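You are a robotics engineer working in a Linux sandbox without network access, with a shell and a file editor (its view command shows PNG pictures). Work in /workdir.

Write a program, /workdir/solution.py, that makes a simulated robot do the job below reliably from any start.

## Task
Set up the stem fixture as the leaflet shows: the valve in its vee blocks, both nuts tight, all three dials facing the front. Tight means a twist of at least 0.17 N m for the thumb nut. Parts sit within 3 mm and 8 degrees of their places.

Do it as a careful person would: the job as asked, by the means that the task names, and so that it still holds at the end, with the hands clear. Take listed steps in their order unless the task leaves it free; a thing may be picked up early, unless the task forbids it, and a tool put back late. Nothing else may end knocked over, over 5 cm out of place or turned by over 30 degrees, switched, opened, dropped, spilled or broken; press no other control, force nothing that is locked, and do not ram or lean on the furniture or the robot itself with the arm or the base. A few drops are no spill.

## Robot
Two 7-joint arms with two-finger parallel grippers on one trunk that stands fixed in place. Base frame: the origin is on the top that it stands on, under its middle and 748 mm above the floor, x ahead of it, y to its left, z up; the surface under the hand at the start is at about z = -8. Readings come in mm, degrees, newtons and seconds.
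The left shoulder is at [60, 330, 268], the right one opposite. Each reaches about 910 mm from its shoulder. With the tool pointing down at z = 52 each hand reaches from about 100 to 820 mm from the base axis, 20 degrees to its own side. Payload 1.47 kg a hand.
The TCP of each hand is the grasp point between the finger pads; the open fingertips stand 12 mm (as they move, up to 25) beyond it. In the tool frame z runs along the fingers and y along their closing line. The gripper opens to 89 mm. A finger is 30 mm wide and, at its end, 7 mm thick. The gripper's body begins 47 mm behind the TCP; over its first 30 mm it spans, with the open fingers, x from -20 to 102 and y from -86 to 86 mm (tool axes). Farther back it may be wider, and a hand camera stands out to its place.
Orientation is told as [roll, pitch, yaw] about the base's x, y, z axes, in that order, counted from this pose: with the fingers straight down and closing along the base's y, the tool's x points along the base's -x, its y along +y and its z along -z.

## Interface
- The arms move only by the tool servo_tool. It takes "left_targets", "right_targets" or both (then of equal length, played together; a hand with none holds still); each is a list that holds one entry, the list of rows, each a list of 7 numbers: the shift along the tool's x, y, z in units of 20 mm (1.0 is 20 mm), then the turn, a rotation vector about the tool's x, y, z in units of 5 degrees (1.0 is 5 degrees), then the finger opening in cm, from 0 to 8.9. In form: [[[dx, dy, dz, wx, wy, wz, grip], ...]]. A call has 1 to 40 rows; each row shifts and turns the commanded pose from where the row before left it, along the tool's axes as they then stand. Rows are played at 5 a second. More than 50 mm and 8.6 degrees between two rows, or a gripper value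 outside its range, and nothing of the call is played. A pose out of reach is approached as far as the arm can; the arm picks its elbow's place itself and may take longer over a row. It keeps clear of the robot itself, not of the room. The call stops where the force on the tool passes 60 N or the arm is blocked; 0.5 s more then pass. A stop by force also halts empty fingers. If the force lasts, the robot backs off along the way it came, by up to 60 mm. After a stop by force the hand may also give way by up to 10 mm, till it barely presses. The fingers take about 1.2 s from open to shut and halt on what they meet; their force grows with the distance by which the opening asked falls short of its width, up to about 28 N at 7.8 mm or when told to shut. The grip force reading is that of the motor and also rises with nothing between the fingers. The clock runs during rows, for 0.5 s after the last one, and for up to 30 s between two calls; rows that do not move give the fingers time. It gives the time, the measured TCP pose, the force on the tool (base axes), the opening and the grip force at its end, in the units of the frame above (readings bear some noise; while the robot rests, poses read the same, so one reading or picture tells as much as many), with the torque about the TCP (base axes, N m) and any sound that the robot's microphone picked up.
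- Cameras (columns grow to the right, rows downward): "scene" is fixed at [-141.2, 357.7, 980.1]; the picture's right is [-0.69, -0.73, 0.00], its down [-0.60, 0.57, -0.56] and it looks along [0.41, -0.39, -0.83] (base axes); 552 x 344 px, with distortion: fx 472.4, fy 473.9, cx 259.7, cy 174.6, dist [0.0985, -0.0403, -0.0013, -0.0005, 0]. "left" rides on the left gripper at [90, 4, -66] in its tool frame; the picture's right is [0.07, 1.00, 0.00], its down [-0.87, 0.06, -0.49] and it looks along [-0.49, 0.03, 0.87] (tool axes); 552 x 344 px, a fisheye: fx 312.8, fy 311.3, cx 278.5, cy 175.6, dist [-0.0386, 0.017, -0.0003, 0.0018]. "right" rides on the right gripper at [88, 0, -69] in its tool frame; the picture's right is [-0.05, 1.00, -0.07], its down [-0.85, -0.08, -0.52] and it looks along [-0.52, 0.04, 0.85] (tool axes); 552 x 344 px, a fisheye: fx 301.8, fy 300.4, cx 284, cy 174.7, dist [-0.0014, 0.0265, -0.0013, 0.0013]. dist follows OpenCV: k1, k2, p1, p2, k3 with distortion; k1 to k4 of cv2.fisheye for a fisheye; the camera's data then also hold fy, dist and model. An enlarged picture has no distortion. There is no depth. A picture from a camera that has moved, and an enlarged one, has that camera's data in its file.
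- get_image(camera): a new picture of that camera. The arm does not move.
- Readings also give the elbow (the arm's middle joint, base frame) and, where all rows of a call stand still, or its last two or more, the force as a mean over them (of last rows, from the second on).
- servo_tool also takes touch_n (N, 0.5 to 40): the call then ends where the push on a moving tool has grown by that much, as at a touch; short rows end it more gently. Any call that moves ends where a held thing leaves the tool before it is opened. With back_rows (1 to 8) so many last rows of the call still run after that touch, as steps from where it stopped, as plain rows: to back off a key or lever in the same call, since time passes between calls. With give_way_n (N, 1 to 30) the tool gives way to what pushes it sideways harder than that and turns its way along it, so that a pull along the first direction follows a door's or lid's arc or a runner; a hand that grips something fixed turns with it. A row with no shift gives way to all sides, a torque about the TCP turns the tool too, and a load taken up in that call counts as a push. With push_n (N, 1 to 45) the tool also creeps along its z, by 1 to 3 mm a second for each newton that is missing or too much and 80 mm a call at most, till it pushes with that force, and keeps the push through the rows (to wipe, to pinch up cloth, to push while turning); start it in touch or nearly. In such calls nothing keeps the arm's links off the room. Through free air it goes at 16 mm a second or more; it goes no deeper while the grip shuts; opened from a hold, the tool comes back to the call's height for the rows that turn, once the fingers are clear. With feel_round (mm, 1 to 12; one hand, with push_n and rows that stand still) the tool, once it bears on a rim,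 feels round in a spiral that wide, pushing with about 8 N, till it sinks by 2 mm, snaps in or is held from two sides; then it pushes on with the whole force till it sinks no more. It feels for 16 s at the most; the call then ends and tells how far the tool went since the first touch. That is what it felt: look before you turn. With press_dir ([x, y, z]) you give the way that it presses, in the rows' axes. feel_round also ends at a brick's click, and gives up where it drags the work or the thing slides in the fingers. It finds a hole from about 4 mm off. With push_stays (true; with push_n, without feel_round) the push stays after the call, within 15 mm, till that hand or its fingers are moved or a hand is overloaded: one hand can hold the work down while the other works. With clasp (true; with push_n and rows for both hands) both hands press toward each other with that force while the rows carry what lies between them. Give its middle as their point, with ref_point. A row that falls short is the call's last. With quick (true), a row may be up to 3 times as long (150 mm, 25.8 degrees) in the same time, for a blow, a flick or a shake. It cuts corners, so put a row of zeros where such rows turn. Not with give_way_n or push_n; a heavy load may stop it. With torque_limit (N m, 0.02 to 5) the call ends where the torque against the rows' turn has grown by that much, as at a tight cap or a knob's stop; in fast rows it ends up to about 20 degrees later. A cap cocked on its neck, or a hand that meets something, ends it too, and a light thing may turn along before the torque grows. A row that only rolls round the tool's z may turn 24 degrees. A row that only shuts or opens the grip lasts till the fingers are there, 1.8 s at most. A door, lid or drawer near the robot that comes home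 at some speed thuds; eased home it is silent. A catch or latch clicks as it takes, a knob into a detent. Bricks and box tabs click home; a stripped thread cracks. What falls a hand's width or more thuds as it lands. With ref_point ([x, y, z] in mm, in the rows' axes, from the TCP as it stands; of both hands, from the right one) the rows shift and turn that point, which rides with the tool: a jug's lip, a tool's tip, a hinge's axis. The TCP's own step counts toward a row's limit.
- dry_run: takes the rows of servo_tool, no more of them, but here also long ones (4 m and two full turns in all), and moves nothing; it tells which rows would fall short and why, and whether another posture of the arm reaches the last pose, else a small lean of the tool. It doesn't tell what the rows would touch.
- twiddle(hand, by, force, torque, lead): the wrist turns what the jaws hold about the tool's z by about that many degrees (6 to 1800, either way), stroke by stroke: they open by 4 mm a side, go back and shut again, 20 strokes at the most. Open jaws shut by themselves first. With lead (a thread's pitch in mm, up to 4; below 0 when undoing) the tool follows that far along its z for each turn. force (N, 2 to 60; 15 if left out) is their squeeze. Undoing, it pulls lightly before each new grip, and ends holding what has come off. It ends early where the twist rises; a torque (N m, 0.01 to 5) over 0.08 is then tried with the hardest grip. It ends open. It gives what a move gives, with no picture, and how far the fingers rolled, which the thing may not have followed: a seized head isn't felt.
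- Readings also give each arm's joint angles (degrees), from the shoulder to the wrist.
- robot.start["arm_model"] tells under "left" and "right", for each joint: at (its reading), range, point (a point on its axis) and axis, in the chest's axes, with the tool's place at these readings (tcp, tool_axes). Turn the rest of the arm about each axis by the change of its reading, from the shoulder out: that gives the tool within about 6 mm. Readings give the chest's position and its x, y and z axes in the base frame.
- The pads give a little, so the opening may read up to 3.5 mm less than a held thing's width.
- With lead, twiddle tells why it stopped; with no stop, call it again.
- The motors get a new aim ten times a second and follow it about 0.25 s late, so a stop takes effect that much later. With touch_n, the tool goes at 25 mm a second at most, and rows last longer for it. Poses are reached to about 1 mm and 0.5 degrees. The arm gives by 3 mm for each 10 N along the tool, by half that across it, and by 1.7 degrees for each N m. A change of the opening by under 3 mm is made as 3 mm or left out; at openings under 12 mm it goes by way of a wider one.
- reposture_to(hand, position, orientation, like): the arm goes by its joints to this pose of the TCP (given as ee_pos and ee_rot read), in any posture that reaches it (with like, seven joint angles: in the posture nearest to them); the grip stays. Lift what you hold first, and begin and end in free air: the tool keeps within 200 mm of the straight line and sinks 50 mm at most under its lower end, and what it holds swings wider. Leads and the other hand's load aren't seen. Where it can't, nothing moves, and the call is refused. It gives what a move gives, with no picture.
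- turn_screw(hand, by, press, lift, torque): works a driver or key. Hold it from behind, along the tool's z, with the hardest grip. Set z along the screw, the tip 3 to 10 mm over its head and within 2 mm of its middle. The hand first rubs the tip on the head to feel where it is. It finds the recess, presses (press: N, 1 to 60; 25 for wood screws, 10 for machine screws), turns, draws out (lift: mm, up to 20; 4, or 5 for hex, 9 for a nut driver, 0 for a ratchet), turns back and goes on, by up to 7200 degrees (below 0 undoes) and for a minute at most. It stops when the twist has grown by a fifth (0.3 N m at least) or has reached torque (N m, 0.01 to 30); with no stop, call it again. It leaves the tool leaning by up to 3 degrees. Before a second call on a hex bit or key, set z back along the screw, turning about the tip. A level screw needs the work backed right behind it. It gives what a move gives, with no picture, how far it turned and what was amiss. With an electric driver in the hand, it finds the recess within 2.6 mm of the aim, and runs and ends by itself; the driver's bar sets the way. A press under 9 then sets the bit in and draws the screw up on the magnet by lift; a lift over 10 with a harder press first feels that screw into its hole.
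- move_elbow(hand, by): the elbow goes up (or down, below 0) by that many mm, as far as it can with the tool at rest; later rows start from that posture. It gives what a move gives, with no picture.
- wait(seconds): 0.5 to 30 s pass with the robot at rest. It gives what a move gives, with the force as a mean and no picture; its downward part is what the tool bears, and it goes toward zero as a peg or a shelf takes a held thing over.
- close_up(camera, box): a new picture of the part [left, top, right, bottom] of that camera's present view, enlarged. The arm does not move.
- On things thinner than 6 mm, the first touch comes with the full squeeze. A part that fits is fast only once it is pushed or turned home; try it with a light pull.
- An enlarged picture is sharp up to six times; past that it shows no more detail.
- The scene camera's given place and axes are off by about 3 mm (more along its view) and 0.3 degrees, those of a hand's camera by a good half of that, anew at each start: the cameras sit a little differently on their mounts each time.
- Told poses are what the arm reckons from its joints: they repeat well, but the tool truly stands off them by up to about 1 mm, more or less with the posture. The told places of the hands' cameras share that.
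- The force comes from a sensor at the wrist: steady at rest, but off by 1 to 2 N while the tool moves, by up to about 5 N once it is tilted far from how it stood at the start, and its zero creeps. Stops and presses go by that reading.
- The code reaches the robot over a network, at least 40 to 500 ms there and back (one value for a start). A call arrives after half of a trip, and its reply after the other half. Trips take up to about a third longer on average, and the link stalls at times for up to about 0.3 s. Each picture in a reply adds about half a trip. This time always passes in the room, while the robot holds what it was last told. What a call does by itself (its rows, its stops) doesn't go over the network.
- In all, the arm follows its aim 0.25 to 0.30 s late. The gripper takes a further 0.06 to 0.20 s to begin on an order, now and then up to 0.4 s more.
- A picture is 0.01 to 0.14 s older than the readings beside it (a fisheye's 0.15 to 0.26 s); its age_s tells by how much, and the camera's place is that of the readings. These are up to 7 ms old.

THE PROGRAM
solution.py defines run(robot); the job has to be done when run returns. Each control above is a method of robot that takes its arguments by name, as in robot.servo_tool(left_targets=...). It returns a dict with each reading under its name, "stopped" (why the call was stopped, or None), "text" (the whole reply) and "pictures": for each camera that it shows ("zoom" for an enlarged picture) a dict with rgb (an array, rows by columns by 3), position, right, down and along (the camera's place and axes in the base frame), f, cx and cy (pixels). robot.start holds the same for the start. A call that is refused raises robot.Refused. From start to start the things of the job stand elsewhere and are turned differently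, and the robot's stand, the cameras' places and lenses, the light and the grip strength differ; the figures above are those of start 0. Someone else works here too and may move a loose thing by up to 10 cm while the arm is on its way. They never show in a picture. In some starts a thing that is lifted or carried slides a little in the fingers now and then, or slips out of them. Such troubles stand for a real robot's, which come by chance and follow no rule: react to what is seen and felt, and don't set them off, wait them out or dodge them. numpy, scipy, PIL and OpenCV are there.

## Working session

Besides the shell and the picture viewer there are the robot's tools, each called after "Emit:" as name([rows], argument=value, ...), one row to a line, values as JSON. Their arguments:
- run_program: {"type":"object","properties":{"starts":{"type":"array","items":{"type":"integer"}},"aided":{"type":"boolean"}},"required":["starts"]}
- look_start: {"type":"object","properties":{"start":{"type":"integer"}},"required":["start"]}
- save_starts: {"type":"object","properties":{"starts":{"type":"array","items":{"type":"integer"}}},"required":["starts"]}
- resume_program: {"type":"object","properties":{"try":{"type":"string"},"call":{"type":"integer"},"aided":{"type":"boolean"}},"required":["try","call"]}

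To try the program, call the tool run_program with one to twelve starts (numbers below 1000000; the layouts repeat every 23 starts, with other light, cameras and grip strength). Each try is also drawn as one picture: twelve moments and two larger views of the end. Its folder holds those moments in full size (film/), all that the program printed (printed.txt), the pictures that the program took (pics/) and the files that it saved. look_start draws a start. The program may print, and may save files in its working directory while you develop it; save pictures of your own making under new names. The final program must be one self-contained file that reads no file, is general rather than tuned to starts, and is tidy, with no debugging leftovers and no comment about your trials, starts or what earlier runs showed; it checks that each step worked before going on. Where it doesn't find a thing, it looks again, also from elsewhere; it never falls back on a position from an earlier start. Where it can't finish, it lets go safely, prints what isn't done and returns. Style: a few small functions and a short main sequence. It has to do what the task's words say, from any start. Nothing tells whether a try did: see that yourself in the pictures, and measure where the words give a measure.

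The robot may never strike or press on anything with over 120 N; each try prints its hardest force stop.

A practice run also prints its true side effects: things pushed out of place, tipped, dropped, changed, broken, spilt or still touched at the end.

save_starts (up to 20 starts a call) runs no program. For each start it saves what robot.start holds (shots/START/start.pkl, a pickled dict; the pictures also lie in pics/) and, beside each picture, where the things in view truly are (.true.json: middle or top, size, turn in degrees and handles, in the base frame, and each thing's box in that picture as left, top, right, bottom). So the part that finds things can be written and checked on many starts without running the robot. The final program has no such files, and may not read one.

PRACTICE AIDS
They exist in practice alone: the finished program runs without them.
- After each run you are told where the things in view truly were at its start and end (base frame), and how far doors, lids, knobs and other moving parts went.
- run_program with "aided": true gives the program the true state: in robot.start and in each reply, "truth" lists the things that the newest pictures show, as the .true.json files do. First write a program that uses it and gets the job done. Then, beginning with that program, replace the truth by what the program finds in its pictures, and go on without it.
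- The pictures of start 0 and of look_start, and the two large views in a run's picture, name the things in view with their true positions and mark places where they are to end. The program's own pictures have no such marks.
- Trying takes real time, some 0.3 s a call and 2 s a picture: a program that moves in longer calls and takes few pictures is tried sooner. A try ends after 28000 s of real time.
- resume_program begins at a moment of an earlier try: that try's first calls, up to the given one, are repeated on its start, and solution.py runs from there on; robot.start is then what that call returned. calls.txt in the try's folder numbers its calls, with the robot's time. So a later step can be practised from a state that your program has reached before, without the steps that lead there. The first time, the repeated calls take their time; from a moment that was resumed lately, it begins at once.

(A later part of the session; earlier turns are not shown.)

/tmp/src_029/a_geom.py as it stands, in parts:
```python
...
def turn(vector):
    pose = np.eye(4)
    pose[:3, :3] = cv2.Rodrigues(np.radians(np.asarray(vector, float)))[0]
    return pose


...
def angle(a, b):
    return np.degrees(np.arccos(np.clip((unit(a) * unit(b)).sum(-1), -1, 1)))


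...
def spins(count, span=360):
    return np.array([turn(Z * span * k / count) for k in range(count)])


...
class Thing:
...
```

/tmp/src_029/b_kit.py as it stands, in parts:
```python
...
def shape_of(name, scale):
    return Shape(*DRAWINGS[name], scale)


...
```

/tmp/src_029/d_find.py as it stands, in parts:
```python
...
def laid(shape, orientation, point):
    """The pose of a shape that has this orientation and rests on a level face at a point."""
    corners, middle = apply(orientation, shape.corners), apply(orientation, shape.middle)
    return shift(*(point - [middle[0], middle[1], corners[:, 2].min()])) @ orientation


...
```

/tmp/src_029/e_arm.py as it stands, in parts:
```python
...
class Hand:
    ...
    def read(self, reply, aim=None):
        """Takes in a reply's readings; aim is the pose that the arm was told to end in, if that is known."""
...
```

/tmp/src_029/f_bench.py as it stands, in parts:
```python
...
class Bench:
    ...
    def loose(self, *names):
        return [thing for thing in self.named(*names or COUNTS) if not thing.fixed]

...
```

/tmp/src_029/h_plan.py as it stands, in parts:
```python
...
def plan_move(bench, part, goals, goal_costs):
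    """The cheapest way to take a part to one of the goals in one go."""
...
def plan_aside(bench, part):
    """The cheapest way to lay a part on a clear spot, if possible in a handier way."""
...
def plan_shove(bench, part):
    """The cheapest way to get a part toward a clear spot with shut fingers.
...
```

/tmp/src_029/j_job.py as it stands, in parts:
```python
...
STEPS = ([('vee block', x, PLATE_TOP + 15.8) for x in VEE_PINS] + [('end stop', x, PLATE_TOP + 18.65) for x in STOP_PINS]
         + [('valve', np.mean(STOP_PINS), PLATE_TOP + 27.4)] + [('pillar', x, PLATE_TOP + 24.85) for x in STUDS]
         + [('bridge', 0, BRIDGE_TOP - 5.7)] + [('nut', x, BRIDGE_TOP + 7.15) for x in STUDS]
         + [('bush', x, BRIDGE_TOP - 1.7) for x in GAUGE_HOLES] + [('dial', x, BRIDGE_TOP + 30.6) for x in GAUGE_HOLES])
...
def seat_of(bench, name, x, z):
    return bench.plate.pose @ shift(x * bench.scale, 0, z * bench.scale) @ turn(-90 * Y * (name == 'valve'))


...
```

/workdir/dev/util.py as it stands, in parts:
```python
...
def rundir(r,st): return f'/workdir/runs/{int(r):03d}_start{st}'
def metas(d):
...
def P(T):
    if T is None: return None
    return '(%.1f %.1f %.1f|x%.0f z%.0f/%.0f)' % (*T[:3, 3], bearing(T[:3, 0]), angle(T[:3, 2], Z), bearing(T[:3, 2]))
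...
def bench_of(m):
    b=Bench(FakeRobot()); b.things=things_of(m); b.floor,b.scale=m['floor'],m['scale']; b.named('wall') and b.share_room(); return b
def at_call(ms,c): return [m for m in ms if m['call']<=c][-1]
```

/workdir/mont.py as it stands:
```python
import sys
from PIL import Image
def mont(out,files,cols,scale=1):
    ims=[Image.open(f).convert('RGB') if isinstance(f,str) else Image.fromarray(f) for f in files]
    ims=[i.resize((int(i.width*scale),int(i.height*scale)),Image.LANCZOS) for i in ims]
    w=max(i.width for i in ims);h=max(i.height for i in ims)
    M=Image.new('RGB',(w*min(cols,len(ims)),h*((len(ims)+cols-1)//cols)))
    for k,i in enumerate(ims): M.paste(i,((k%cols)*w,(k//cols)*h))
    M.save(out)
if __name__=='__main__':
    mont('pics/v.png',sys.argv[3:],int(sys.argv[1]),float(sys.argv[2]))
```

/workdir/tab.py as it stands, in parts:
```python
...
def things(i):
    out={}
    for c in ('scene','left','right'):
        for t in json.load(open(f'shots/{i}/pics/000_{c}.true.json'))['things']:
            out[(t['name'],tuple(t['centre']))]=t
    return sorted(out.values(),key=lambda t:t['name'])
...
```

Emit:
run_program(starts=[230,231,232,233,234,235,236,237,238,239,240,241])

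```text
start 230: the program ran to its end; ended at 1588 s after 680 calls; force stops 0; side effects: none; picture: runs/030_start230/film.png
truly, at the start (base frame, mm): vee block middle [266.0, 415.0, 8.0], turned -97.0 degrees; end stop middle [509.0, 274.0, 11.0], turned -79.0 degrees; spacer pillar middle [273.0, 158.0, 17.0], turned -9.0 degrees; vee block middle [318.0, 98.0, 8.0], turned -71.0 degrees; end stop middle [242.0, 42.0, 11.0], turned 67.0 degrees; spacer pillar middle [189.0, 171.0, 17.0], turned 163.0 degrees; gauge bridge middle [443.0, 99.0, -2.0], turned -74.0 degrees; setting valve middle [291.0, -403.0, 20.0], turned -94.0 degrees; gauge bush middle [484.0, -202.0, 1.0], turned -180.0 degrees; dial gauge middle [422.0, -186.0, 1.0], turned -151.0 degrees; gauge bush middle [306.0, -226.0, 1.0], turned -104.0 degrees; dial gauge middle [194.0, -111.0, 1.0], turned 90.0 degrees; gauge bush middle [251.0, -157.0, 1.0], turned -40.0 degrees; dial gauge middle [368.0, -526.0, 1.0], turned -11.0 degrees; thumb nut middle [223.0, 340.0, -1.0], turned -143.0 degrees; thumb nut middle [284.0, 237.0, -1.0], turned 113.0 degrees
truly, at the end (base frame, mm): vee block middle [320.0, -99.0, 27.0], turned 92.0 degrees; end stop middle [316.0, 23.0, 30.0], turned -140.0 degrees; spacer pillar middle [316.0, 48.0, 36.0], turned -83.0 degrees; vee block middle [317.0, -13.0, 27.0], turned -88.0 degrees; end stop middle [321.0, -124.0, 30.0], turned 133.0 degrees; spacer pillar middle [323.0, -161.0, 36.0], turned 91.0 degrees; gauge bridge middle [319.0, -56.0, 66.0], turned -88.0 degrees; setting valve middle [319.0, -51.0, 39.0], turned 2.0 degrees; gauge bush middle [318.0, -13.0, 71.0], turned -103.0 degrees; dial gauge middle [318.0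, -56.0, 85.0], turned -88.0 degrees; gauge bush middle [319.0, -56.0, 71.0], turned -97.0 degrees; dial gauge middle [317.0, -13.0, 85.0], turned -88.0 degrees; gauge bush middle [320.0, -99.0, 71.0], turned -11.0 degrees; dial gauge middle [320.0, -99.0, 85.0], turned -88.0 degrees; thumb nut middle [322.0, -161.0, 79.0], turned 154.0 degrees; thumb nut middle [315.0, 49.0, 79.0], turned 52.0 degrees

start 231: the program ran to its end; ended at 1520 s after 737 calls; force stops 0; side effects: none; picture: runs/030_start231/film.png
truly, at the start (base frame, mm): vee block middle [222.0, 224.0, 6.0], turned -99.0 degrees; end stop middle [375.0, 105.0, 9.0], turned -50.0 degrees; spacer pillar middle [361.0, 34.0, 15.0], turned 14.0 degrees; vee block middle [371.0, 187.0, 6.0], turned -112.0 degrees; end stop middle [410.0, 26.0, 9.0], turned -154.0 degrees; spacer pillar middle [224.0, 74.0, 15.0], turned 131.0 degrees; gauge bridge middle [574.0, 410.0, -4.0], turned 48.0 degrees; setting valve middle [270.0, -281.0, 18.0], turned -129.0 degrees; gauge bush middle [385.0, -65.0, -1.0], turned 138.0 degrees; dial gauge middle [431.0, -12.0, 4.0], turned 130.0 degrees; dial gauge middle [498.0, -185.0, 4.0], turned -116.0 degrees; gauge bush middle [453.0, -104.0, -1.0], turned 78.0 degrees; dial gauge middle [217.0, -147.0, -1.0], turned -61.0 degrees; thumb nut middle [242.0, 399.0, -3.0], turned -122.0 degrees; thumb nut middle [290.0, 335.0, -3.0], turned -57.0 degrees; leaflet middle [628.0, -5.0, 133.0], turned -95.0 degrees
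truly, at the end (base frame, mm): vee block middle [289.0, -27.0, 25.0], turned 85.0 degrees; end stop middle [299.0, 95.0, 28.0], turned -129.0 degrees; spacer pillar middle [284.0, -88.0, 34.0], turned -52.0 degrees; vee block middle [296.0, 59.0, 25.0], turned -95.0 degrees; end stop middle [286.0, -51.0, 28.0], turned 41.0 degrees; spacer pillar middle [301.0, 121.0, 34.0], turned 19.0 degrees; gauge bridge middle [293.0, 17.0, 64.0], turned -95.0 degrees; setting valve middle [293.0, 23.0, 37.0], turned -5.0 degrees; gauge bush middle [293.0, 17.0, 69.0], turned 148.0 degrees; dial gauge middle [293.0, 17.0, 83.0], turned -95.0 degrees; dial gauge middle [296.0, 60.0, 83.0], turned -94.0 degrees; gauge bush middle [297.0, 60.0, 69.0], turned 106.0 degrees; dial gauge middle [289.0, -27.0, 83.0], turned -95.0 degrees; thumb nut middle [283.0, -88.0, 77.0], turned 55.0 degrees; thumb nut middle [301.0, 121.0, 77.0], turned 167.0 degrees

start 232: the program ran to its end; ended at 2022 s after 1014 calls; force stops 0; side effects: none; picture: runs/030_start232/film.png
truly, at the start (base frame, mm): vee block middle [265.0, 102.0, 15.0], turned -81.0 degrees; end stop middle [443.0, -40.0, 17.0], turned 149.0 degrees; spacer pillar middle [353.0, 191.0, 24.0], turned -114.0 degrees; vee block middle [390.0, -43.0, 15.0], turned -36.0 degrees; end stop middle [162.0, 152.0, 17.0], turned 76.0 degrees; spacer pillar middle [133.0, 95.0, 24.0], turned -84.0 degrees; gauge bridge middle [483.0, 351.0, 4.0], turned 124.0 degrees; setting valve middle [233.0, -425.0, 27.0], turned -87.0 degrees; gauge bush middle [473.0, 13.0, 8.0], turned 29.0 degrees; dial gauge middle [422.0, -84.0, 7.0], turned -108.0 degrees; gauge bush middle [466.0, -435.0, 8.0], turned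 -171.0 degrees; dial gauge middle [460.0, -254.0, 7.0], turned 169.0 degrees; gauge bush middle [344.0, -348.0, 16.0], turned -5.0 degrees; dial gauge middle [328.0, -282.0, 7.0], turned 112.0 degrees; thumb nut middle [234.0, 194.0, 5.0], turned -94.0 degrees; thumb nut middle [454.0, 140.0, 5.0], turned 59.0 degrees
truly, at the end (base frame, mm): vee block middle [312.0, -61.0, 34.0], turned -91.0 degrees; end stop middle [313.0, -23.0, 37.0], turned -165.0 degrees; spacer pillar middle [314.0, 3.0, 44.0], turned -179.0 degrees; vee block middle [312.0, -152.0, 34.0], turned 89.0 degrees; end stop middle [312.0, -178.0, 37.0], turned 44.0 degrees; spacer pillar middle [312.0, -217.0, 44.0], turned -49.0 degrees; gauge bridge middle [312.0, -107.0, 76.0], turned 89.0 degrees; setting valve middle [312.0, -101.0, 47.0], turned -1.0 degrees; gauge bush middle [313.0, -61.0, 81.0], turned 60.0 degrees; dial gauge middle [312.0, -152.0, 96.0], turned -90.0 degrees; gauge bush middle [312.0, -106.0, 81.0], turned -100.0 degrees; dial gauge middle [312.0, -107.0, 96.0], turned -91.0 degrees; gauge bush middle [312.0, -152.0, 81.0], turned 29.0 degrees; dial gauge middle [313.0, -61.0, 96.0], turned -90.0 degrees; thumb nut middle [311.0, -217.0, 89.0], turned 17.0 degrees; thumb nut middle [313.0, 4.0, 89.0], turned 154.0 degrees

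start 233: the program ran to its end; ended at 1765 s after 744 calls; force stops 0; side effects: none; picture: runs/030_start233/film.png
truly, at the start (base frame, mm): vee block middle [179.0, 154.0, 15.0], turned -107.0 degrees; end stop middle [194.0, 266.0, 18.0], turned -97.0 degrees; spacer pillar middle [287.0, 404.0, 24.0], turned 50.0 degrees; vee block middle [471.0, 165.0, 15.0], turned -71.0 degrees; end stop middle [454.0, 234.0, 18.0], turned 8.0 degrees; spacer pillar middle [109.0, 55.0, 24.0], turned -9.0 degrees; gauge bridge middle [494.0, 320.0, 5.0], turned -178.0 degrees; setting valve middle [289.0, -276.0, 27.0], turned -15.0 degrees; gauge bush middle [404.0, -270.0, 16.0], turned 96.0 degrees; dial gauge middle [306.0, -146.0, 13.0], turned 174.0 degrees; gauge bush middle [513.0, -285.0, 8.0], turned -6.0 degrees; dial gauge middle [443.0, -109.0, 13.0], turned 55.0 degrees; gauge bush middle [280.0, -444.0, 8.0], turned 86.0 degrees; dial gauge middle [207.0, -265.0, 8.0], turned 179.0 degrees; thumb nut middle [220.0, 298.0, 6.0], turned -81.0 degrees; thumb nut middle [358.0, 426.0, 6.0], turned 152.0 degrees
truly, at the end (base frame, mm): vee block middle [311.0, -12.0, 34.0], turned -92.0 degrees; end stop middle [311.0, -37.0, 37.0], turned -76.0 degrees; spacer pillar middle [310.0, -74.0, 43.0], turned 78.0 degrees; vee block middle [314.0, 74.0, 34.0], turned -92.0 degrees; end stop middle [316.0, 110.0, 37.0], turned -52.0 degrees; spacer pillar middle [316.0, 136.0, 43.0], turned 25.0 degrees; gauge bridge middle [313.0, 30.0, 73.0], turned 88.0 degrees; setting valve middle [313.0, 37.0, 46.0], turned -147.0 degrees; gauge bush middle [312.0, -13.0, 78.0], turned -119.0 degrees; dial gauge middle [314.0, 73.0, 93.0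], turned -91.0 degrees; gauge bush middle [314.0, 30.0, 78.0], turned 58.0 degrees; dial gauge middle [313.0, 30.0, 93.0], turned -92.0 degrees; gauge bush middle [315.0, 73.0, 78.0], turned 167.0 degrees; dial gauge middle [312.0, -13.0, 93.0], turned -92.0 degrees; thumb nut middle [310.0, -74.0, 86.0], turned -153.0 degrees; thumb nut middle [317.0, 135.0, 86.0], turned 94.0 degrees

start 234: the program ran to its end; ended at 1827 s after 823 calls; force stops 0; side effects: none; picture: runs/030_start234/film.png
truly, at the start (base frame, mm): vee block middle [113.0, 84.0, 6.0], turned -60.0 degrees; end stop middle [153.0, 254.0, 9.0], turned -128.0 degrees; spacer pillar middle [227.0, 325.0, 15.0], turned 32.0 degrees; vee block middle [292.0, 108.0, 6.0], turned -126.0 degrees; end stop middle [417.0, 114.0, 9.0], turned -75.0 degrees; spacer pillar middle [346.0, 78.0, 15.0], turned 74.0 degrees; gauge bridge middle [480.0, 179.0, -4.0], turned 170.0 degrees; setting valve middle [297.0, -419.0, 18.0], turned 6.0 degrees; gauge bush middle [231.0, -240.0, 0.0], turned -120.0 degrees; dial gauge middle [418.0, -279.0, 0.0], turned -24.0 degrees; gauge bush middle [392.0, -54.0, 0.0], turned 148.0 degrees; dial gauge middle [214.0, -369.0, -1.0], turned -12.0 degrees; gauge bush middle [243.0, -105.0, -1.0], turned -101.0 degrees; dial gauge middle [470.0, -205.0, -1.0], turned -175.0 degrees; thumb nut middle [143.0, 171.0, -3.0], turned -77.0 degrees; thumb nut middle [291.0, 275.0, -3.0], turned -49.0 degrees
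truly, at the end (base frame, mm): vee block middle [309.0, -128.0, 25.0], turned -86.0 degrees; end stop middle [311.0, -153.0, 28.0], turned -168.0 degrees; spacer pillar middle [313.0, -190.0, 34.0], turned 97.0 degrees; vee block middle [303.0, -42.0, 25.0], turned -86.0 degrees; end stop middle [301.0, -6.0, 28.0], turned -115.0 degrees; spacer pillar middle [299.0, 20.0, 34.0], turned 109.0 degrees; gauge bridge middle [306.0, -85.0, 65.0], turned 94.0 degrees; setting valve middle [306.0, -79.0, 37.0], turned -79.0 degrees; gauge bush middle [304.0, -42.0, 69.0], turned -71.0 degrees; dial gauge middle [306.0, -84.0, 84.0], turned -87.0 degrees; gauge bush middle [306.0, -84.0, 69.0], turned 165.0 degrees; dial gauge middle [309.0, -128.0, 84.0], turned -86.0 degrees; gauge bush middle [309.0, -128.0, 69.0], turned -127.0 degrees; dial gauge middle [304.0, -42.0, 84.0], turned -86.0 degrees; thumb nut middle [313.0, -190.0, 77.0], turned 9.0 degrees; thumb nut middle [300.0, 20.0, 77.0], turned -47.0 degrees

start 235: the program ran to its end; ended at 1851 s after 913 calls; force stops 0; side effects: none; picture: runs/030_start235/film.png
truly, at the start (base frame, mm): vee block middle [163.0, 281.0, 10.0], turned 53.0 degrees; end stop middle [291.0, 474.0, 12.0], turned 170.0 degrees; spacer pillar middle [491.0, 426.0, 19.0], turned 154.0 degrees; vee block middle [410.0, 260.0, 10.0], turned -136.0 degrees; end stop middle [445.0, 145.0, 12.0], turned 88.0 degrees; spacer pillar middle [222.0, 101.0, 19.0], turned 33.0 degrees; gauge bridge middle [486.0, 208.0, -1.0], turned 88.0 degrees; setting valve middle [234.0, -120.0, 21.0], turned -131.0 degrees; gauge bush middle [549.0, -72.0, 3.0], turned 39.0 degrees; dial gauge middle [422.0, 202.0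, 9.0], turned 46.0 degrees; gauge bush middle [261.0, 7.0, 3.0], turned 166.0 degrees; dial gauge middle [139.0, 113.0, 7.0], turned 25.0 degrees; gauge bush middle [101.0, 116.0, 3.0], turned -57.0 degrees; dial gauge middle [359.0, -269.0, 10.0], turned -54.0 degrees; thumb nut middle [455.0, 575.0, 1.0], turned -53.0 degrees; thumb nut middle [412.0, 538.0, 1.0], turned 27.0 degrees
truly, at the end (base frame, mm): vee block middle [325.0, 141.0, 28.0], turned -95.0 degrees; end stop middle [337.0, 262.0, 31.0], turned 29.0 degrees; spacer pillar middle [318.0, 81.0, 37.0], turned 79.0 degrees; vee block middle [333.0, 226.0, 28.0], turned 85.0 degrees; end stop middle [322.0, 117.0, 31.0], turned 23.0 degrees; spacer pillar middle [340.0, 287.0, 37.0], turned 27.0 degrees; gauge bridge middle [328.0, 183.0, 67.0], turned 84.0 degrees; setting valve middle [329.0, 190.0, 40.0], turned -89.0 degrees; gauge bush middle [333.0, 225.0, 72.0], turned -11.0 degrees; dial gauge middle [323.0, 141.0, 87.0], turned -96.0 degrees; gauge bush middle [328.0, 183.0, 72.0], turned -146.0 degrees; dial gauge middle [328.0, 183.0, 87.0], turned -96.0 degrees; gauge bush middle [324.0, 141.0, 72.0], turned -134.0 degrees; dial gauge middle [332.0, 226.0, 87.0], turned -96.0 degrees; thumb nut middle [318.0, 80.0, 80.0], turned -74.0 degrees; thumb nut middle [339.0, 287.0, 80.0], turned 55.0 degrees

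start 236: the program ran to its end; ended at 1619 s after 764 calls; force stops 0; side effects: none; picture: runs/030_start236/film.png
truly, at the start (base frame, mm): vee block middle [248.0, 142.0, 7.0], turned -85.0 degrees; end stop middle [238.0, 41.0, 10.0], turned 57.0 degrees; spacer pillar middle [200.0, 350.0, 16.0], turned -78.0 degrees; vee block middle [244.0, 179.0, 7.0], turned -79.0 degrees; end stop middle [246.0, -109.0, 10.0], turned -165.0 degrees; spacer pillar middle [364.0, 283.0, 16.0], turned -31.0 degrees; gauge bridge middle [408.0, 56.0, -3.0], turned 81.0 degrees; setting valve middle [305.0, -340.0, 19.0], turned -110.0 degrees; gauge bush middle [345.0, -345.0, 8.0], turned -30.0 degrees; dial gauge middle [403.0, -151.0, 0.0], turned 174.0 degrees; gauge bush middle [234.0, -218.0, 1.0], turned -26.0 degrees; dial gauge middle [381.0, -496.0, 0.0], turned -99.0 degrees; gauge bush middle [506.0, -211.0, 1.0], turned -103.0 degrees; dial gauge middle [466.0, -59.0, 0.0], turned -29.0 degrees; thumb nut middle [208.0, 295.0, -2.0], turned -36.0 degrees; thumb nut middle [316.0, 273.0, -2.0], turned 167.0 degrees
truly, at the end (base frame, mm): vee block middle [296.0, 2.0, 26.0], turned 94.0 degrees; end stop middle [294.0, 38.0, 29.0], turned 91.0 degrees; spacer pillar middle [307.0, -145.0, 35.0], turned -150.0 degrees; vee block middle [302.0, -83.0, 26.0], turned -86.0 degrees; end stop middle [304.0, -108.0, 29.0], turned -72.0 degrees; spacer pillar middle [293.0, 62.0, 35.0], turned -119.0 degrees; gauge bridge middle [299.0, -41.0, 65.0], turned 94.0 degrees; setting valve middle [299.0, -34.0, 38.0], turned -176.0 degrees; gauge bush middle [300.0, -40.0, 70.0], turned 12.0 degrees; dial gauge middle [297.0, 2.0, 85.0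], turned -86.0 degrees; gauge bush middle [297.0, 2.0, 71.0], turned 26.0 degrees; dial gauge middle [299.0, -40.0, 84.0], turned -86.0 degrees; gauge bush middle [302.0, -83.0, 69.0], turned 144.0 degrees; dial gauge middle [302.0, -83.0, 84.0], turned -86.0 degrees; thumb nut middle [306.0, -144.0, 77.0], turned 49.0 degrees; thumb nut middle [293.0, 63.0, 77.0], turned -176.0 degrees

start 237: the program ran to its end; ended at 1795 s after 924 calls; force stops 0; side effects: none; picture: runs/030_start237/film.png
truly, at the start (base frame, mm): vee block middle [439.0, -100.0, 13.0], turned 24.0 degrees; end stop middle [383.0, 7.0, 16.0], turned -77.0 degrees; spacer pillar middle [202.0, 275.0, 22.0], turned -4.0 degrees; vee block middle [327.0, 3.0, 13.0], turned -126.0 degrees; end stop middle [246.0, 138.0, 16.0], turned -145.0 degrees; spacer pillar middle [215.0, -105.0, 22.0], turned 170.0 degrees; gauge bridge middle [444.0, 263.0, 2.0], turned -72.0 degrees; setting valve middle [263.0, -490.0, 25.0], turned -113.0 degrees; gauge bush middle [235.0, -585.0, 14.0], turned 157.0 degrees; dial gauge middle [187.0, -470.0, 5.0], turned 141.0 degrees; gauge bush middle [296.0, -572.0, 14.0], turned 144.0 degrees; dial gauge middle [484.0, -488.0, 10.0], turned 81.0 degrees; gauge bush middle [415.0, -670.0, 6.0], turned -147.0 degrees; dial gauge middle [418.0, -273.0, 5.0], turned -75.0 degrees; thumb nut middle [367.0, 87.0, 3.0], turned -88.0 degrees; thumb nut middle [340.0, 170.0, 3.0], turned -72.0 degrees
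truly, at the end (base frame, mm): vee block middle [300.0, -237.0, 32.0], turned -91.0 degrees; end stop middle [302.0, -107.0, 35.0], turned -47.0 degrees; spacer pillar middle [300.0, -302.0, 42.0], turned 72.0 degrees; vee block middle [302.0, -145.0, 32.0], turned -91.0 degrees; end stop middle [300.0, -263.0, 35.0], turned -166.0 degrees; spacer pillar middle [302.0, -79.0, 42.0], turned -161.0 degrees; gauge bridge middle [301.0, -192.0, 74.0], turned -91.0 degrees; setting valve middle [301.0, -186.0, 45.0], turned -1.0 degrees; gauge bush middle [301.0, -191.0, 79.0], turned -116.0 degrees; dial gauge middle [302.0, -146.0, 94.0], turned -91.0 degrees; gauge bush middle [302.0, -146.0, 79.0], turned -108.0 degrees; dial gauge middle [301.0, -191.0, 94.0], turned -91.0 degrees; gauge bush middle [301.0, -237.0, 79.0], turned -139.0 degrees; dial gauge middle [301.0, -237.0, 94.0], turned -91.0 degrees; thumb nut middle [300.0, -302.0, 87.0], turned 87.0 degrees; thumb nut middle [302.0, -80.0, 87.0], turned 123.0 degrees

start 238: the program ran to its end; ended at 2075 s after 909 calls; force stops 0; side effects: none; picture: runs/030_start238/film.png
truly, at the start (base frame, mm): vee block middle [217.0, -47.0, 11.0], turned -96.0 degrees; end stop middle [209.0, 223.0, 14.0], turned -177.0 degrees; spacer pillar middle [226.0, 322.0, 20.0], turned 92.0 degrees; vee block middle [194.0, 16.0, 11.0], turned -125.0 degrees; end stop middle [447.0, -180.0, 14.0], turned 50.0 degrees; spacer pillar middle [510.0, 163.0, 20.0], turned 46.0 degrees; gauge bridge middle [476.0, 51.0, 1.0], turned 175.0 degrees; setting valve middle [194.0, -473.0, 23.0], turned -110.0 degrees; gauge bush middle [464.0, -502.0, 4.0], turned -5.0 degrees; dial gauge middle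 [189.0, -339.0, 6.0], turned 177.0 degrees; gauge bush middle [90.0, -231.0, 4.0], turned 82.0 degrees; dial gauge middle [391.0, -290.0, 4.0], turned -63.0 degrees; gauge bush middle [390.0, -230.0, 4.0], turned 171.0 degrees; dial gauge middle [290.0, -533.0, 12.0], turned -154.0 degrees; thumb nut middle [169.0, 152.0, 2.0], turned -104.0 degrees; thumb nut middle [299.0, 185.0, 2.0], turned -102.0 degrees
truly, at the end (base frame, mm): vee block middle [279.0, -210.0, 30.0], turned 85.0 degrees; end stop middle [277.0, -234.0, 33.0], turned 161.0 degrees; spacer pillar middle [273.0, -273.0, 40.0], turned 144.0 degrees; vee block middle [288.0, -121.0, 30.0], turned -95.0 degrees; end stop middle [291.0, -84.0, 33.0], turned 78.0 degrees; spacer pillar middle [294.0, -59.0, 40.0], turned -22.0 degrees; gauge bridge middle [283.0, -166.0, 71.0], turned -96.0 degrees; setting valve middle [284.0, -160.0, 43.0], turned -5.0 degrees; gauge bush middle [288.0, -122.0, 76.0], turned 104.0 degrees; dial gauge middle [279.0, -210.0, 91.0], turned -95.0 degrees; gauge bush middle [279.0, -210.0, 76.0], turned 37.0 degrees; dial gauge middle [287.0, -122.0, 91.0], turned -96.0 degrees; gauge bush middle [283.0, -166.0, 76.0], turned -171.0 degrees; dial gauge middle [283.0, -165.0, 91.0], turned -95.0 degrees; thumb nut middle [273.0, -273.0, 84.0], turned -62.0 degrees; thumb nut middle [293.0, -58.0, 84.0], turned 172.0 degrees

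start 239: the program ran to its end; ended at 2045 s after 1099 calls; force stops 0; side effects: none; picture: runs/030_start239/film.png
truly, at the start (base frame, mm): vee block middle [503.0, 372.0, 13.0], turned -132.0 degrees; end stop middle [380.0, 403.0, 16.0], turned -168.0 degrees; spacer pillar middle [314.0, 241.0, 22.0], turned -80.0 degrees; vee block middle [432.0, 341.0, 13.0], turned -149.0 degrees; end stop middle [267.0, 263.0, 16.0], turned -164.0 degrees; spacer pillar middle [346.0, 322.0, 22.0], turned 49.0 degrees; gauge bridge middle [498.0, 154.0, 2.0], turned 64.0 degrees; setting valve middle [92.0, -41.0, 25.0], turned -47.0 degrees; gauge bush middle [215.0, -59.0, 14.0], turned 115.0 degrees; dial gauge middle [101.0, -235.0, 6.0], turned 30.0 degrees; gauge bush middle [95.0, 167.0, 6.0], turned -121.0 degrees; dial gauge middle [97.0, 80.0, 6.0], turned -102.0 degrees; gauge bush middle [249.0, -231.0, 6.0], turned -28.0 degrees; dial gauge middle [172.0, 141.0, 6.0], turned 45.0 degrees; thumb nut middle [529.0, 420.0, 4.0], turned -93.0 degrees; thumb nut middle [572.0, 486.0, 4.0], turned -148.0 degrees
truly, at the end (base frame, mm): vee block middle [285.0, 116.0, 33.0], turned -132.0 degrees; end stop middle [372.0, 210.0, 36.0], turned -148.0 degrees; spacer pillar middle [242.0, 68.0, 42.0], turned -137.0 degrees; vee block middle [346.0, 183.0, 33.0], turned -132.0 degrees; end stop middle [267.0, 96.0, 36.0], turned 123.0 degrees; spacer pillar middle [391.0, 230.0, 42.0], turned 94.0 degrees; gauge bridge middle [315.0, 148.0, 74.0], turned 47.0 degrees; setting valve middle [318.0, 152.0, 45.0], turned -42.0 degrees; gauge bush middle [316.0, 148.0, 79.0], turned 140.0 degrees; dial gauge middle [285.0, 115.0,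 94.0], turned -132.0 degrees; gauge bush middle [285.0, 115.0, 79.0], turned -85.0 degrees; dial gauge middle [316.0, 148.0, 94.0], turned -133.0 degrees; gauge bush middle [346.0, 182.0, 79.0], turned 9.0 degrees; dial gauge middle [346.0, 182.0, 94.0], turned -132.0 degrees; thumb nut middle [390.0, 230.0, 87.0], turned 108.0 degrees; thumb nut middle [241.0, 68.0, 87.0], turned 8.0 degrees

start 240: the program ran to its end; ended at 1545 s after 729 calls; force stops 0; side effects: none; picture: runs/030_start240/film.png
truly, at the start (base frame, mm): vee block middle [178.0, 4.0, 10.0], turned -114.0 degrees; end stop middle [447.0, -23.0, 13.0], turned -15.0 degrees; spacer pillar middle [229.0, 231.0, 19.0], turned 136.0 degrees; vee block middle [282.0, 145.0, 10.0], turned -51.0 degrees; end stop middle [44.0, 141.0, 13.0], turned 142.0 degrees; spacer pillar middle [461.0, 77.0, 19.0], turned -63.0 degrees; gauge bridge middle [432.0, 265.0, -1.0], turned -102.0 degrees; setting valve middle [211.0, -477.0, 22.0], turned -116.0 degrees; gauge bush middle [206.0, -164.0, 3.0], turned 171.0 degrees; dial gauge middle [379.0, -504.0, 48.0], turned -79.0 degrees; gauge bush middle [454.0, -488.0, 3.0], turned 111.0 degrees; dial gauge middle [419.0, -128.0, 3.0], turned -31.0 degrees; gauge bush middle [381.0, -213.0, 3.0], turned -102.0 degrees; dial gauge middle [470.0, -476.0, 7.0], turned 156.0 degrees; thumb nut middle [264.0, 180.0, 1.0], turned -29.0 degrees; thumb nut middle [303.0, 198.0, 1.0], turned -57.0 degrees
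truly, at the end (base frame, mm): vee block middle [294.0, -75.0, 29.0], turned -89.0 degrees; end stop middle [293.0, -37.0, 32.0], turned -41.0 degrees; spacer pillar middle [296.0, -226.0, 38.0], turned 122.0 degrees; vee block middle [295.0, -163.0, 29.0], turned -89.0 degrees; end stop middle [295.0, -189.0, 32.0], turned -97.0 degrees; spacer pillar middle [292.0, -12.0, 38.0], turned -60.0 degrees; gauge bridge middle [294.0, -119.0, 70.0], turned 91.0 degrees; setting valve middle [294.0, -114.0, 42.0], turned 1.0 degrees; gauge bush middle [293.0, -74.0, 75.0], turned 110.0 degrees; dial gauge middle [294.0, -118.0, 89.0], turned -89.0 degrees; gauge bush middle [295.0, -163.0, 75.0], turned 118.0 degrees; dial gauge middle [295.0, -163.0, 90.0], turned -89.0 degrees; gauge bush middle [295.0, -119.0, 75.0], turned -64.0 degrees; dial gauge middle [293.0, -74.0, 90.0], turned -90.0 degrees; thumb nut middle [292.0, -11.0, 83.0], turned 16.0 degrees; thumb nut middle [296.0, -226.0, 83.0], turned -28.0 degrees

start 241: the program ran to its end; ended at 2920 s after 1650 calls; force stops 0; side effects: none; picture: runs/030_start241/film.png
truly, at the start (base frame, mm): vee block middle [485.0, -132.0, 13.0], turned -24.0 degrees; end stop middle [243.0, -145.0, 16.0], turned 146.0 degrees; spacer pillar middle [476.0, 58.0, 22.0], turned -149.0 degrees; vee block middle [350.0, -47.0, 13.0], turned 5.0 degrees; end stop middle [357.0, -103.0, 16.0], turned -13.0 degrees; spacer pillar middle [570.0, 30.0, 22.0], turned 145.0 degrees; gauge bridge middle [289.0, 150.0, 3.0], turned -17.0 degrees; setting valve middle [885.0, -76.0, 24.0], turned -17.0 degrees; gauge bush middle [711.0, 40.0, 6.0], turned -160.0 degrees; dial gauge middle [611.0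, -140.0, 6.0], turned -125.0 degrees; gauge bush middle [870.0, -208.0, 6.0], turned -74.0 degrees; dial gauge middle [900.0, 167.0, 6.0], turned 130.0 degrees; gauge bush middle [696.0, -148.0, 6.0], turned -3.0 degrees; dial gauge middle [666.0, 61.0, 6.0], turned -168.0 degrees; thumb nut middle [293.0, 41.0, 4.0], turned -145.0 degrees; thumb nut middle [219.0, -47.0, 4.0], turned 7.0 degrees
truly, at the end (base frame, mm): vee block middle [621.0, -39.0, 31.0], turned 177.0 degrees; end stop middle [501.0, -31.0, 34.0], turned 112.0 degrees; spacer pillar middle [475.0, -29.0, 40.0], turned 178.0 degrees; vee block middle [536.0, -34.0, 31.0], turned -4.0 degrees; end stop middle [646.0, -41.0, 34.0], turned -62.0 degrees; spacer pillar middle [682.0, -43.0, 40.0], turned 111.0 degrees; gauge bridge middle [579.0, -37.0, 70.0], turned -4.0 degrees; setting valve middle [573.0, -36.0, 43.0], turned -94.0 degrees; gauge bush middle [537.0, -34.0, 75.0], turned -145.0 degrees; dial gauge middle [536.0, -33.0, 90.0], turned -4.0 degrees; gauge bush middle [621.0, -40.0, 75.0], turned -53.0 degrees; dial gauge middle [900.0, 167.0, 6.0], turned 130.0 degrees; dial gauge middle [579.0, -37.0, 89.0], turned -4.0 degrees; thumb nut middle [475.0, -30.0, 83.0], turned -159.0 degrees; thumb nut middle [682.0, -44.0, 83.0], turned -52.0 degrees
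Not done: dial, dial, dial (the dial cannot be gripped).
```

View /workdir/runs/030_start241/film.png

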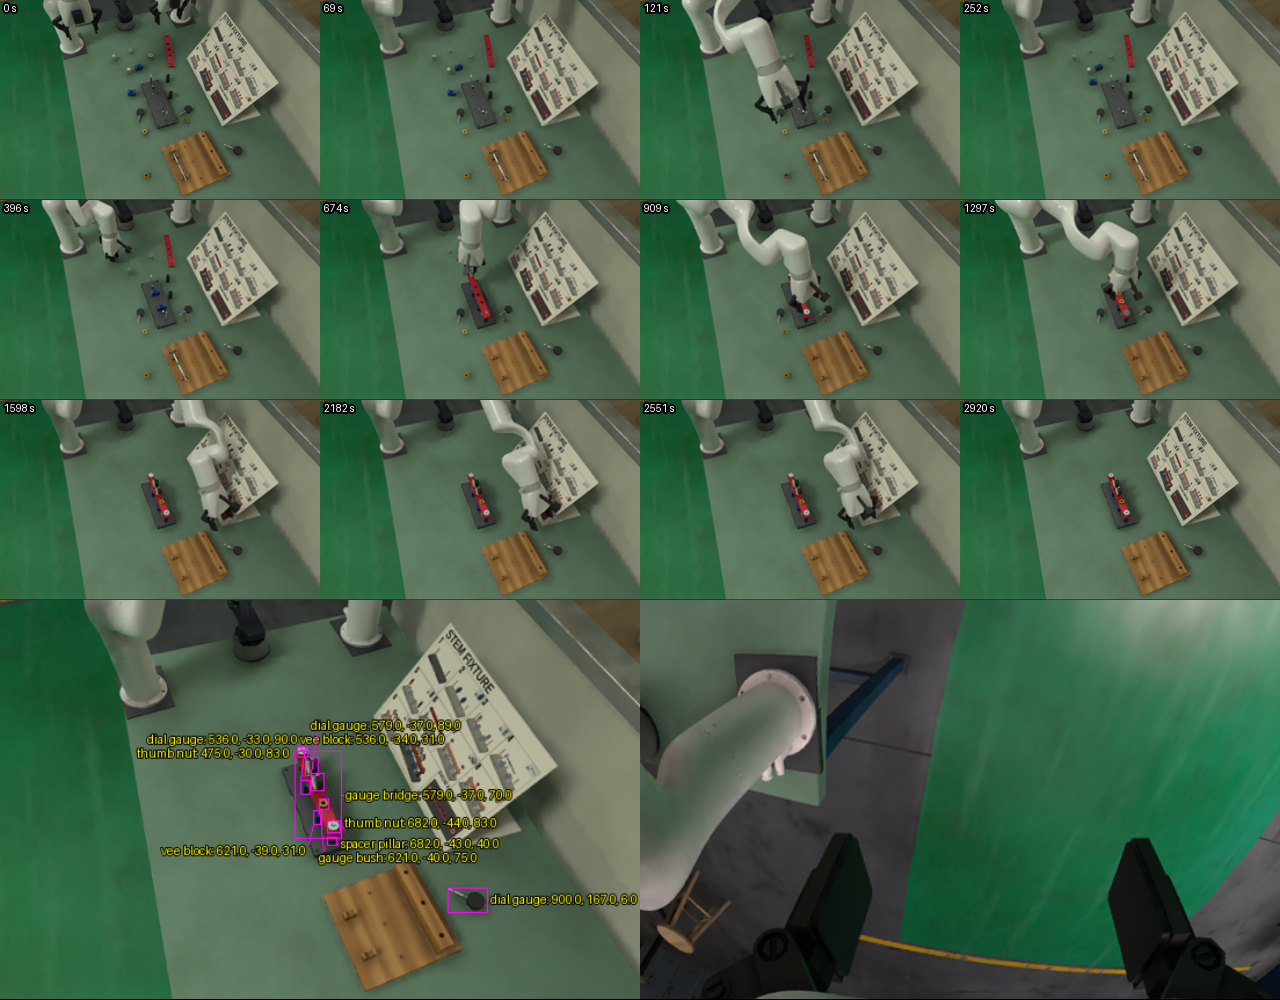

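```bash
cd /workdir && wc -c runs/030_start*/printed.txt && head -5 runs/030_start241/calls.txt && tail -3 runs/030_start241/calls.txt && cat dev/util.py && ls -d runs/*_start{11,34,57,80} 2>/dev/null; ls shots
```

```text
 0 runs/030_start230/printed.txt
 0 runs/030_start231/printed.txt
 0 runs/030_start232/printed.txt
 0 runs/030_start233/printed.txt
 0 runs/030_start234/printed.txt
 0 runs/030_start235/printed.txt
 0 runs/030_start236/printed.txt
 0 runs/030_start237/printed.txt
 0 runs/030_start238/printed.txt
 0 runs/030_start239/printed.txt
 0 runs/030_start240/printed.txt
57 runs/030_start241/printed.txt
57 total
1 0.2 s dry_run
2 1.9 s servo_tool
3 3.6 s servo_tool
4 4.7 s move_elbow
5 6.6 s servo_tool
1648 2917.8 s move_elbow
1649 2919.0 s servo_tool
1650 2920.0 s move_elbow
import glob,pickle,sys,numpy as np
np.set_printoptions(precision=2,suppress=True,linewidth=200)
sys.path.insert(0,'/workdir')
from mont import mont
for _f in sorted(glob.glob('/workdir/src/*.py')): exec(compile(open(_f).read(),_f,'exec'))
def raw_view(s,e=None):
    T=np.eye(4);T[:3]=np.c_[s['right'],s['down'],s['along'],s['position']]
    T[:3,:3]=Rotation.from_matrix(T[:3,:3]).as_matrix()
    if e is not None: T=T@nudge(e)
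    return View(np.dstack([s['rgb']/140,np.ones(s['rgb'].shape[:2])]).astype(np.float32),T,s['f'],(s['cx'],s['cy']),side=s.get('cam'))
def overlay(view,items=(),k=1,gain=(140,140,140),text=None):
    im=np.clip(view.image[...,:3]*gain,0,255).astype(np.uint8); im=cv2.resize(im,None,fx=k,fy=k,interpolation=cv2.INTER_CUBIC)
    for sh,T in items:
        _,px,n,l=drawing(sh,T,view); t=n[:,::-1]*[1,-1]*l[:,None]*.22
        for a,b in zip(px-t,px+t): cv2.line(im,tuple(np.int32(((a+.5)*k-.5)*16)),tuple(np.int32(((b+.5)*k-.5)*16)),(255,0,255),1,cv2.LINE_AA,4)
    if text: cv2.putText(im,text,(3,12),0,.42,(255,255,0),1,cv2.LINE_AA)
    return im
import os,time
def rundir(r,st): return f'/workdir/runs/{int(r):03d}_start{st}'
def metas(d):
    out=[];f=open(d+'/views.pkl','rb')
    while True:
        try: out.append(pickle.load(f))
        except EOFError: break
    fs=sorted(glob.glob(d+'/pics/*_zoom.png'),key=lambda s:int(os.path.basename(s).split('_')[0]))
    if len(fs)==len(out)+1: fs=fs[1:]
    for m,fn in zip(out,fs): m['file']=fn
    return out
BODY=robot_body([(60,330,268),(60,-330,268)])
def load(m):
    rgb=cv2.imread(m['file'])[...,::-1]; mask=cv2.imdecode(m['mask'],0)
    v=View(np.dstack([rgb/m['colour'],mask]).astype(np.float32),m['pose'],m['focal'],m['centre'],[BODY],m['side']); v.n=m['n']; v.m=m
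    return v
def P(T):
    if T is None: return None
    return '(%.1f %.1f %.1f|x%.0f z%.0f/%.0f)' % (*T[:3, 3], bearing(T[:3, 0]), angle(T[:3, 2], Z), bearing(T[:3, 2]))
NAMES={'vee block':'vee block','end stop':'end stop','spacer pillar':'pillar','gauge bridge':'bridge','setting valve':'valve','gauge bush':'bush','dial gauge':'dial','thumb nut':'nut'}
def truth_of(ms):
    out={}
    for m in ms:
        for t in m['truth'] or []: out[(t['name'],tuple(t['centre']))]=dict(t,name=NAMES[t['name']])
    return list(out.values())
def things_of(m):
    return [BODY]+[Thing(n,shape_of(n,1.06 if n=='leaflet' else 1. if n in ('wall','foot') else m['scale']),T,f) for n,T,f in m['things'] if n!='robot']
def compare(things,tr,lim=3):
    o=[];used=set()
    for t in tr:
        c=np.array(t['centre']);cand=[x for x in things if x.name==t['name']]
        ctr=lambda x: x.middle
        x=min(cand,key=lambda x:norm(ctr(x)-c),default=None)
        if x is None or norm(ctr(x)-c)>25: o.append(f"MISS {t['name']}{c}t{t['tilt']:.0f}"); continue
        used.add(x); d=ctr(x)-c; dt=angle(x.pose[:3,2],Z)-t['tilt']
        if norm(d)>lim or (abs(dt)>6 and x.name!='valve'): o.append(f"{x.name}{c} d{d.round(1)} t{t['tilt']:.0f}{dt:+.0f}")
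    return o+[f"EXTRA {x.name}{P(x.pose)}" for x in things if x.name in COUNTS and x not in used]
class FakeRobot:
    Refused=KeyError
    def __init__(s): s.start=pickle.load(open('/workdir/shots/0/start.pkl','rb'))
def bench_of(m):
    b=Bench(FakeRobot()); b.things=things_of(m); b.floor,b.scale=m['floor'],m['scale']; b.named('wall') and b.share_room(); return b
def at_call(ms,c): return [m for m in ms if m['call']<=c][-1]
runs/008_start11
runs/018_start11
runs/019_start11
runs/021_start11
runs/021_start34
runs/022_start11
runs/023_start34
runs/023_start57
runs/024_start57
runs/026_start57
runs/027_start80
0
1
10
103
11
12
126
13
14
15
16
17
18
19
2
20
21
22
23
24
25
26
27
28
29
3
30
31
32
33
34
35
36
37
38
39
4
5
57
6
7
8
80
```

```bash
cd /workdir && awk '$1>=690 && $1<=800 {printf "%s:%s ", $1, substr($4,1,3)}' runs/030_start241/calls.txt; echo; cat > /tmp/t241.py <<'E'
exec(open('/workdir/dev/util.py').read())
ms=metas(rundir(27,80)); m=at_call(ms,715); b=bench_of(m)
for t in b.things: 
    if t.name in('leaflet','wall','tray','plate','dial'): print(t.name,P(t.pose),t.fixed)
for t in b.loose('dial'): b.things.remove(t)
sh=shape_of('dial',b.scale)
def mk(yaw,rest,pt): 
    T=laid(sh,turn(yaw*Z)@rest,np.r_[pt,b.floor]); return Thing('dial',sh,T)
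d=mk(130,turn(90*X),[900,167]); print(P(d.pose), d.pose[:3,1], b.floor)
b.things.append(d)
seat=seat_of(b,*STEPS[-1]); goals=seat@spins(24); costs=2*np.sqrt(angle(goals[:,:3,0],seat[:3,0])/180)
def show(p): print('%.2f'%p.cost,p.hand and p.hand.side,p.width,P(p.pick),P(p.place))
if __name__=='__main__':
    show(plan_move(b,d,goals,costs)); show(plan_aside(b,d)); show(plan_shove(b,d))
E
python3 /tmp/t241.py
```

```text
690:ser 691:ser 692:ser 693:ser 694:ser 695:ser 696:ser 697:ser 698:wai 699:clo 700:dry 701:ser 702:wai 703:clo 704:dry 705:ser 706:wai 707:clo 708:dry 709:ser 710:wai 711:clo 712:ser 713:dry 714:dry 715:dry 716:ser 717:wai 718:clo 719:ser 720:ser 721:ser 722:ser 723:ser 724:dry 725:ser 726:wai 727:clo 728:ser 729:ser 730:ser 731:ser 732:ser 733:wai 734:clo 735:dry 736:ser 737:wai 738:clo 739:dry 740:ser 741:wai 742:clo 743:ser 744:dry 745:dry 746:dry 747:ser 748:wai 749:clo 750:ser 751:ser 752:ser 753:ser 754:ser 755:dry 756:ser 757:wai 758:clo 759:ser 760:ser 761:ser 762:ser 763:ser 764:ser 765:wai 766:clo 767:clo 768:dry 769:ser 770:wai 771:clo 772:ser 773:dry 774:dry 775:dry 776:ser 777:ser 778:ser 779:ser 780:ser 781:ser 782:ser 783:ser 784:ser 785:wai 786:clo 787:dry 788:ser 789:wai 790:clo 791:dry 792:ser 793:mov 794:mov 795:dry 796:ser 797:ser 798:ser 799:ser 800:ser 
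plate (579.0 -36.9 -2.8|x-4 z0/-104) True
leaflet (594.3 197.4 -6.5|x-4 z0/-104) True
wall (594.3 197.4 -6.5|x-4 z0/-104) True
tray (887.6 -3.4 -2.8|x-0 z0/10) True
dial (536.7 -34.1 106.4|x-4 z0/-104) True
dial (579.0 -36.9 106.4|x-4 z0/-104) True
dial (915.9 167.3 6.9|x135 z90/45) False
(913.2 178.0 6.0|x130 z90/40) [-0. -0.  1.] -2.8116360112170637
inf None 0.0 None None
inf None 0.0 None None
inf None 0.0 None None
```

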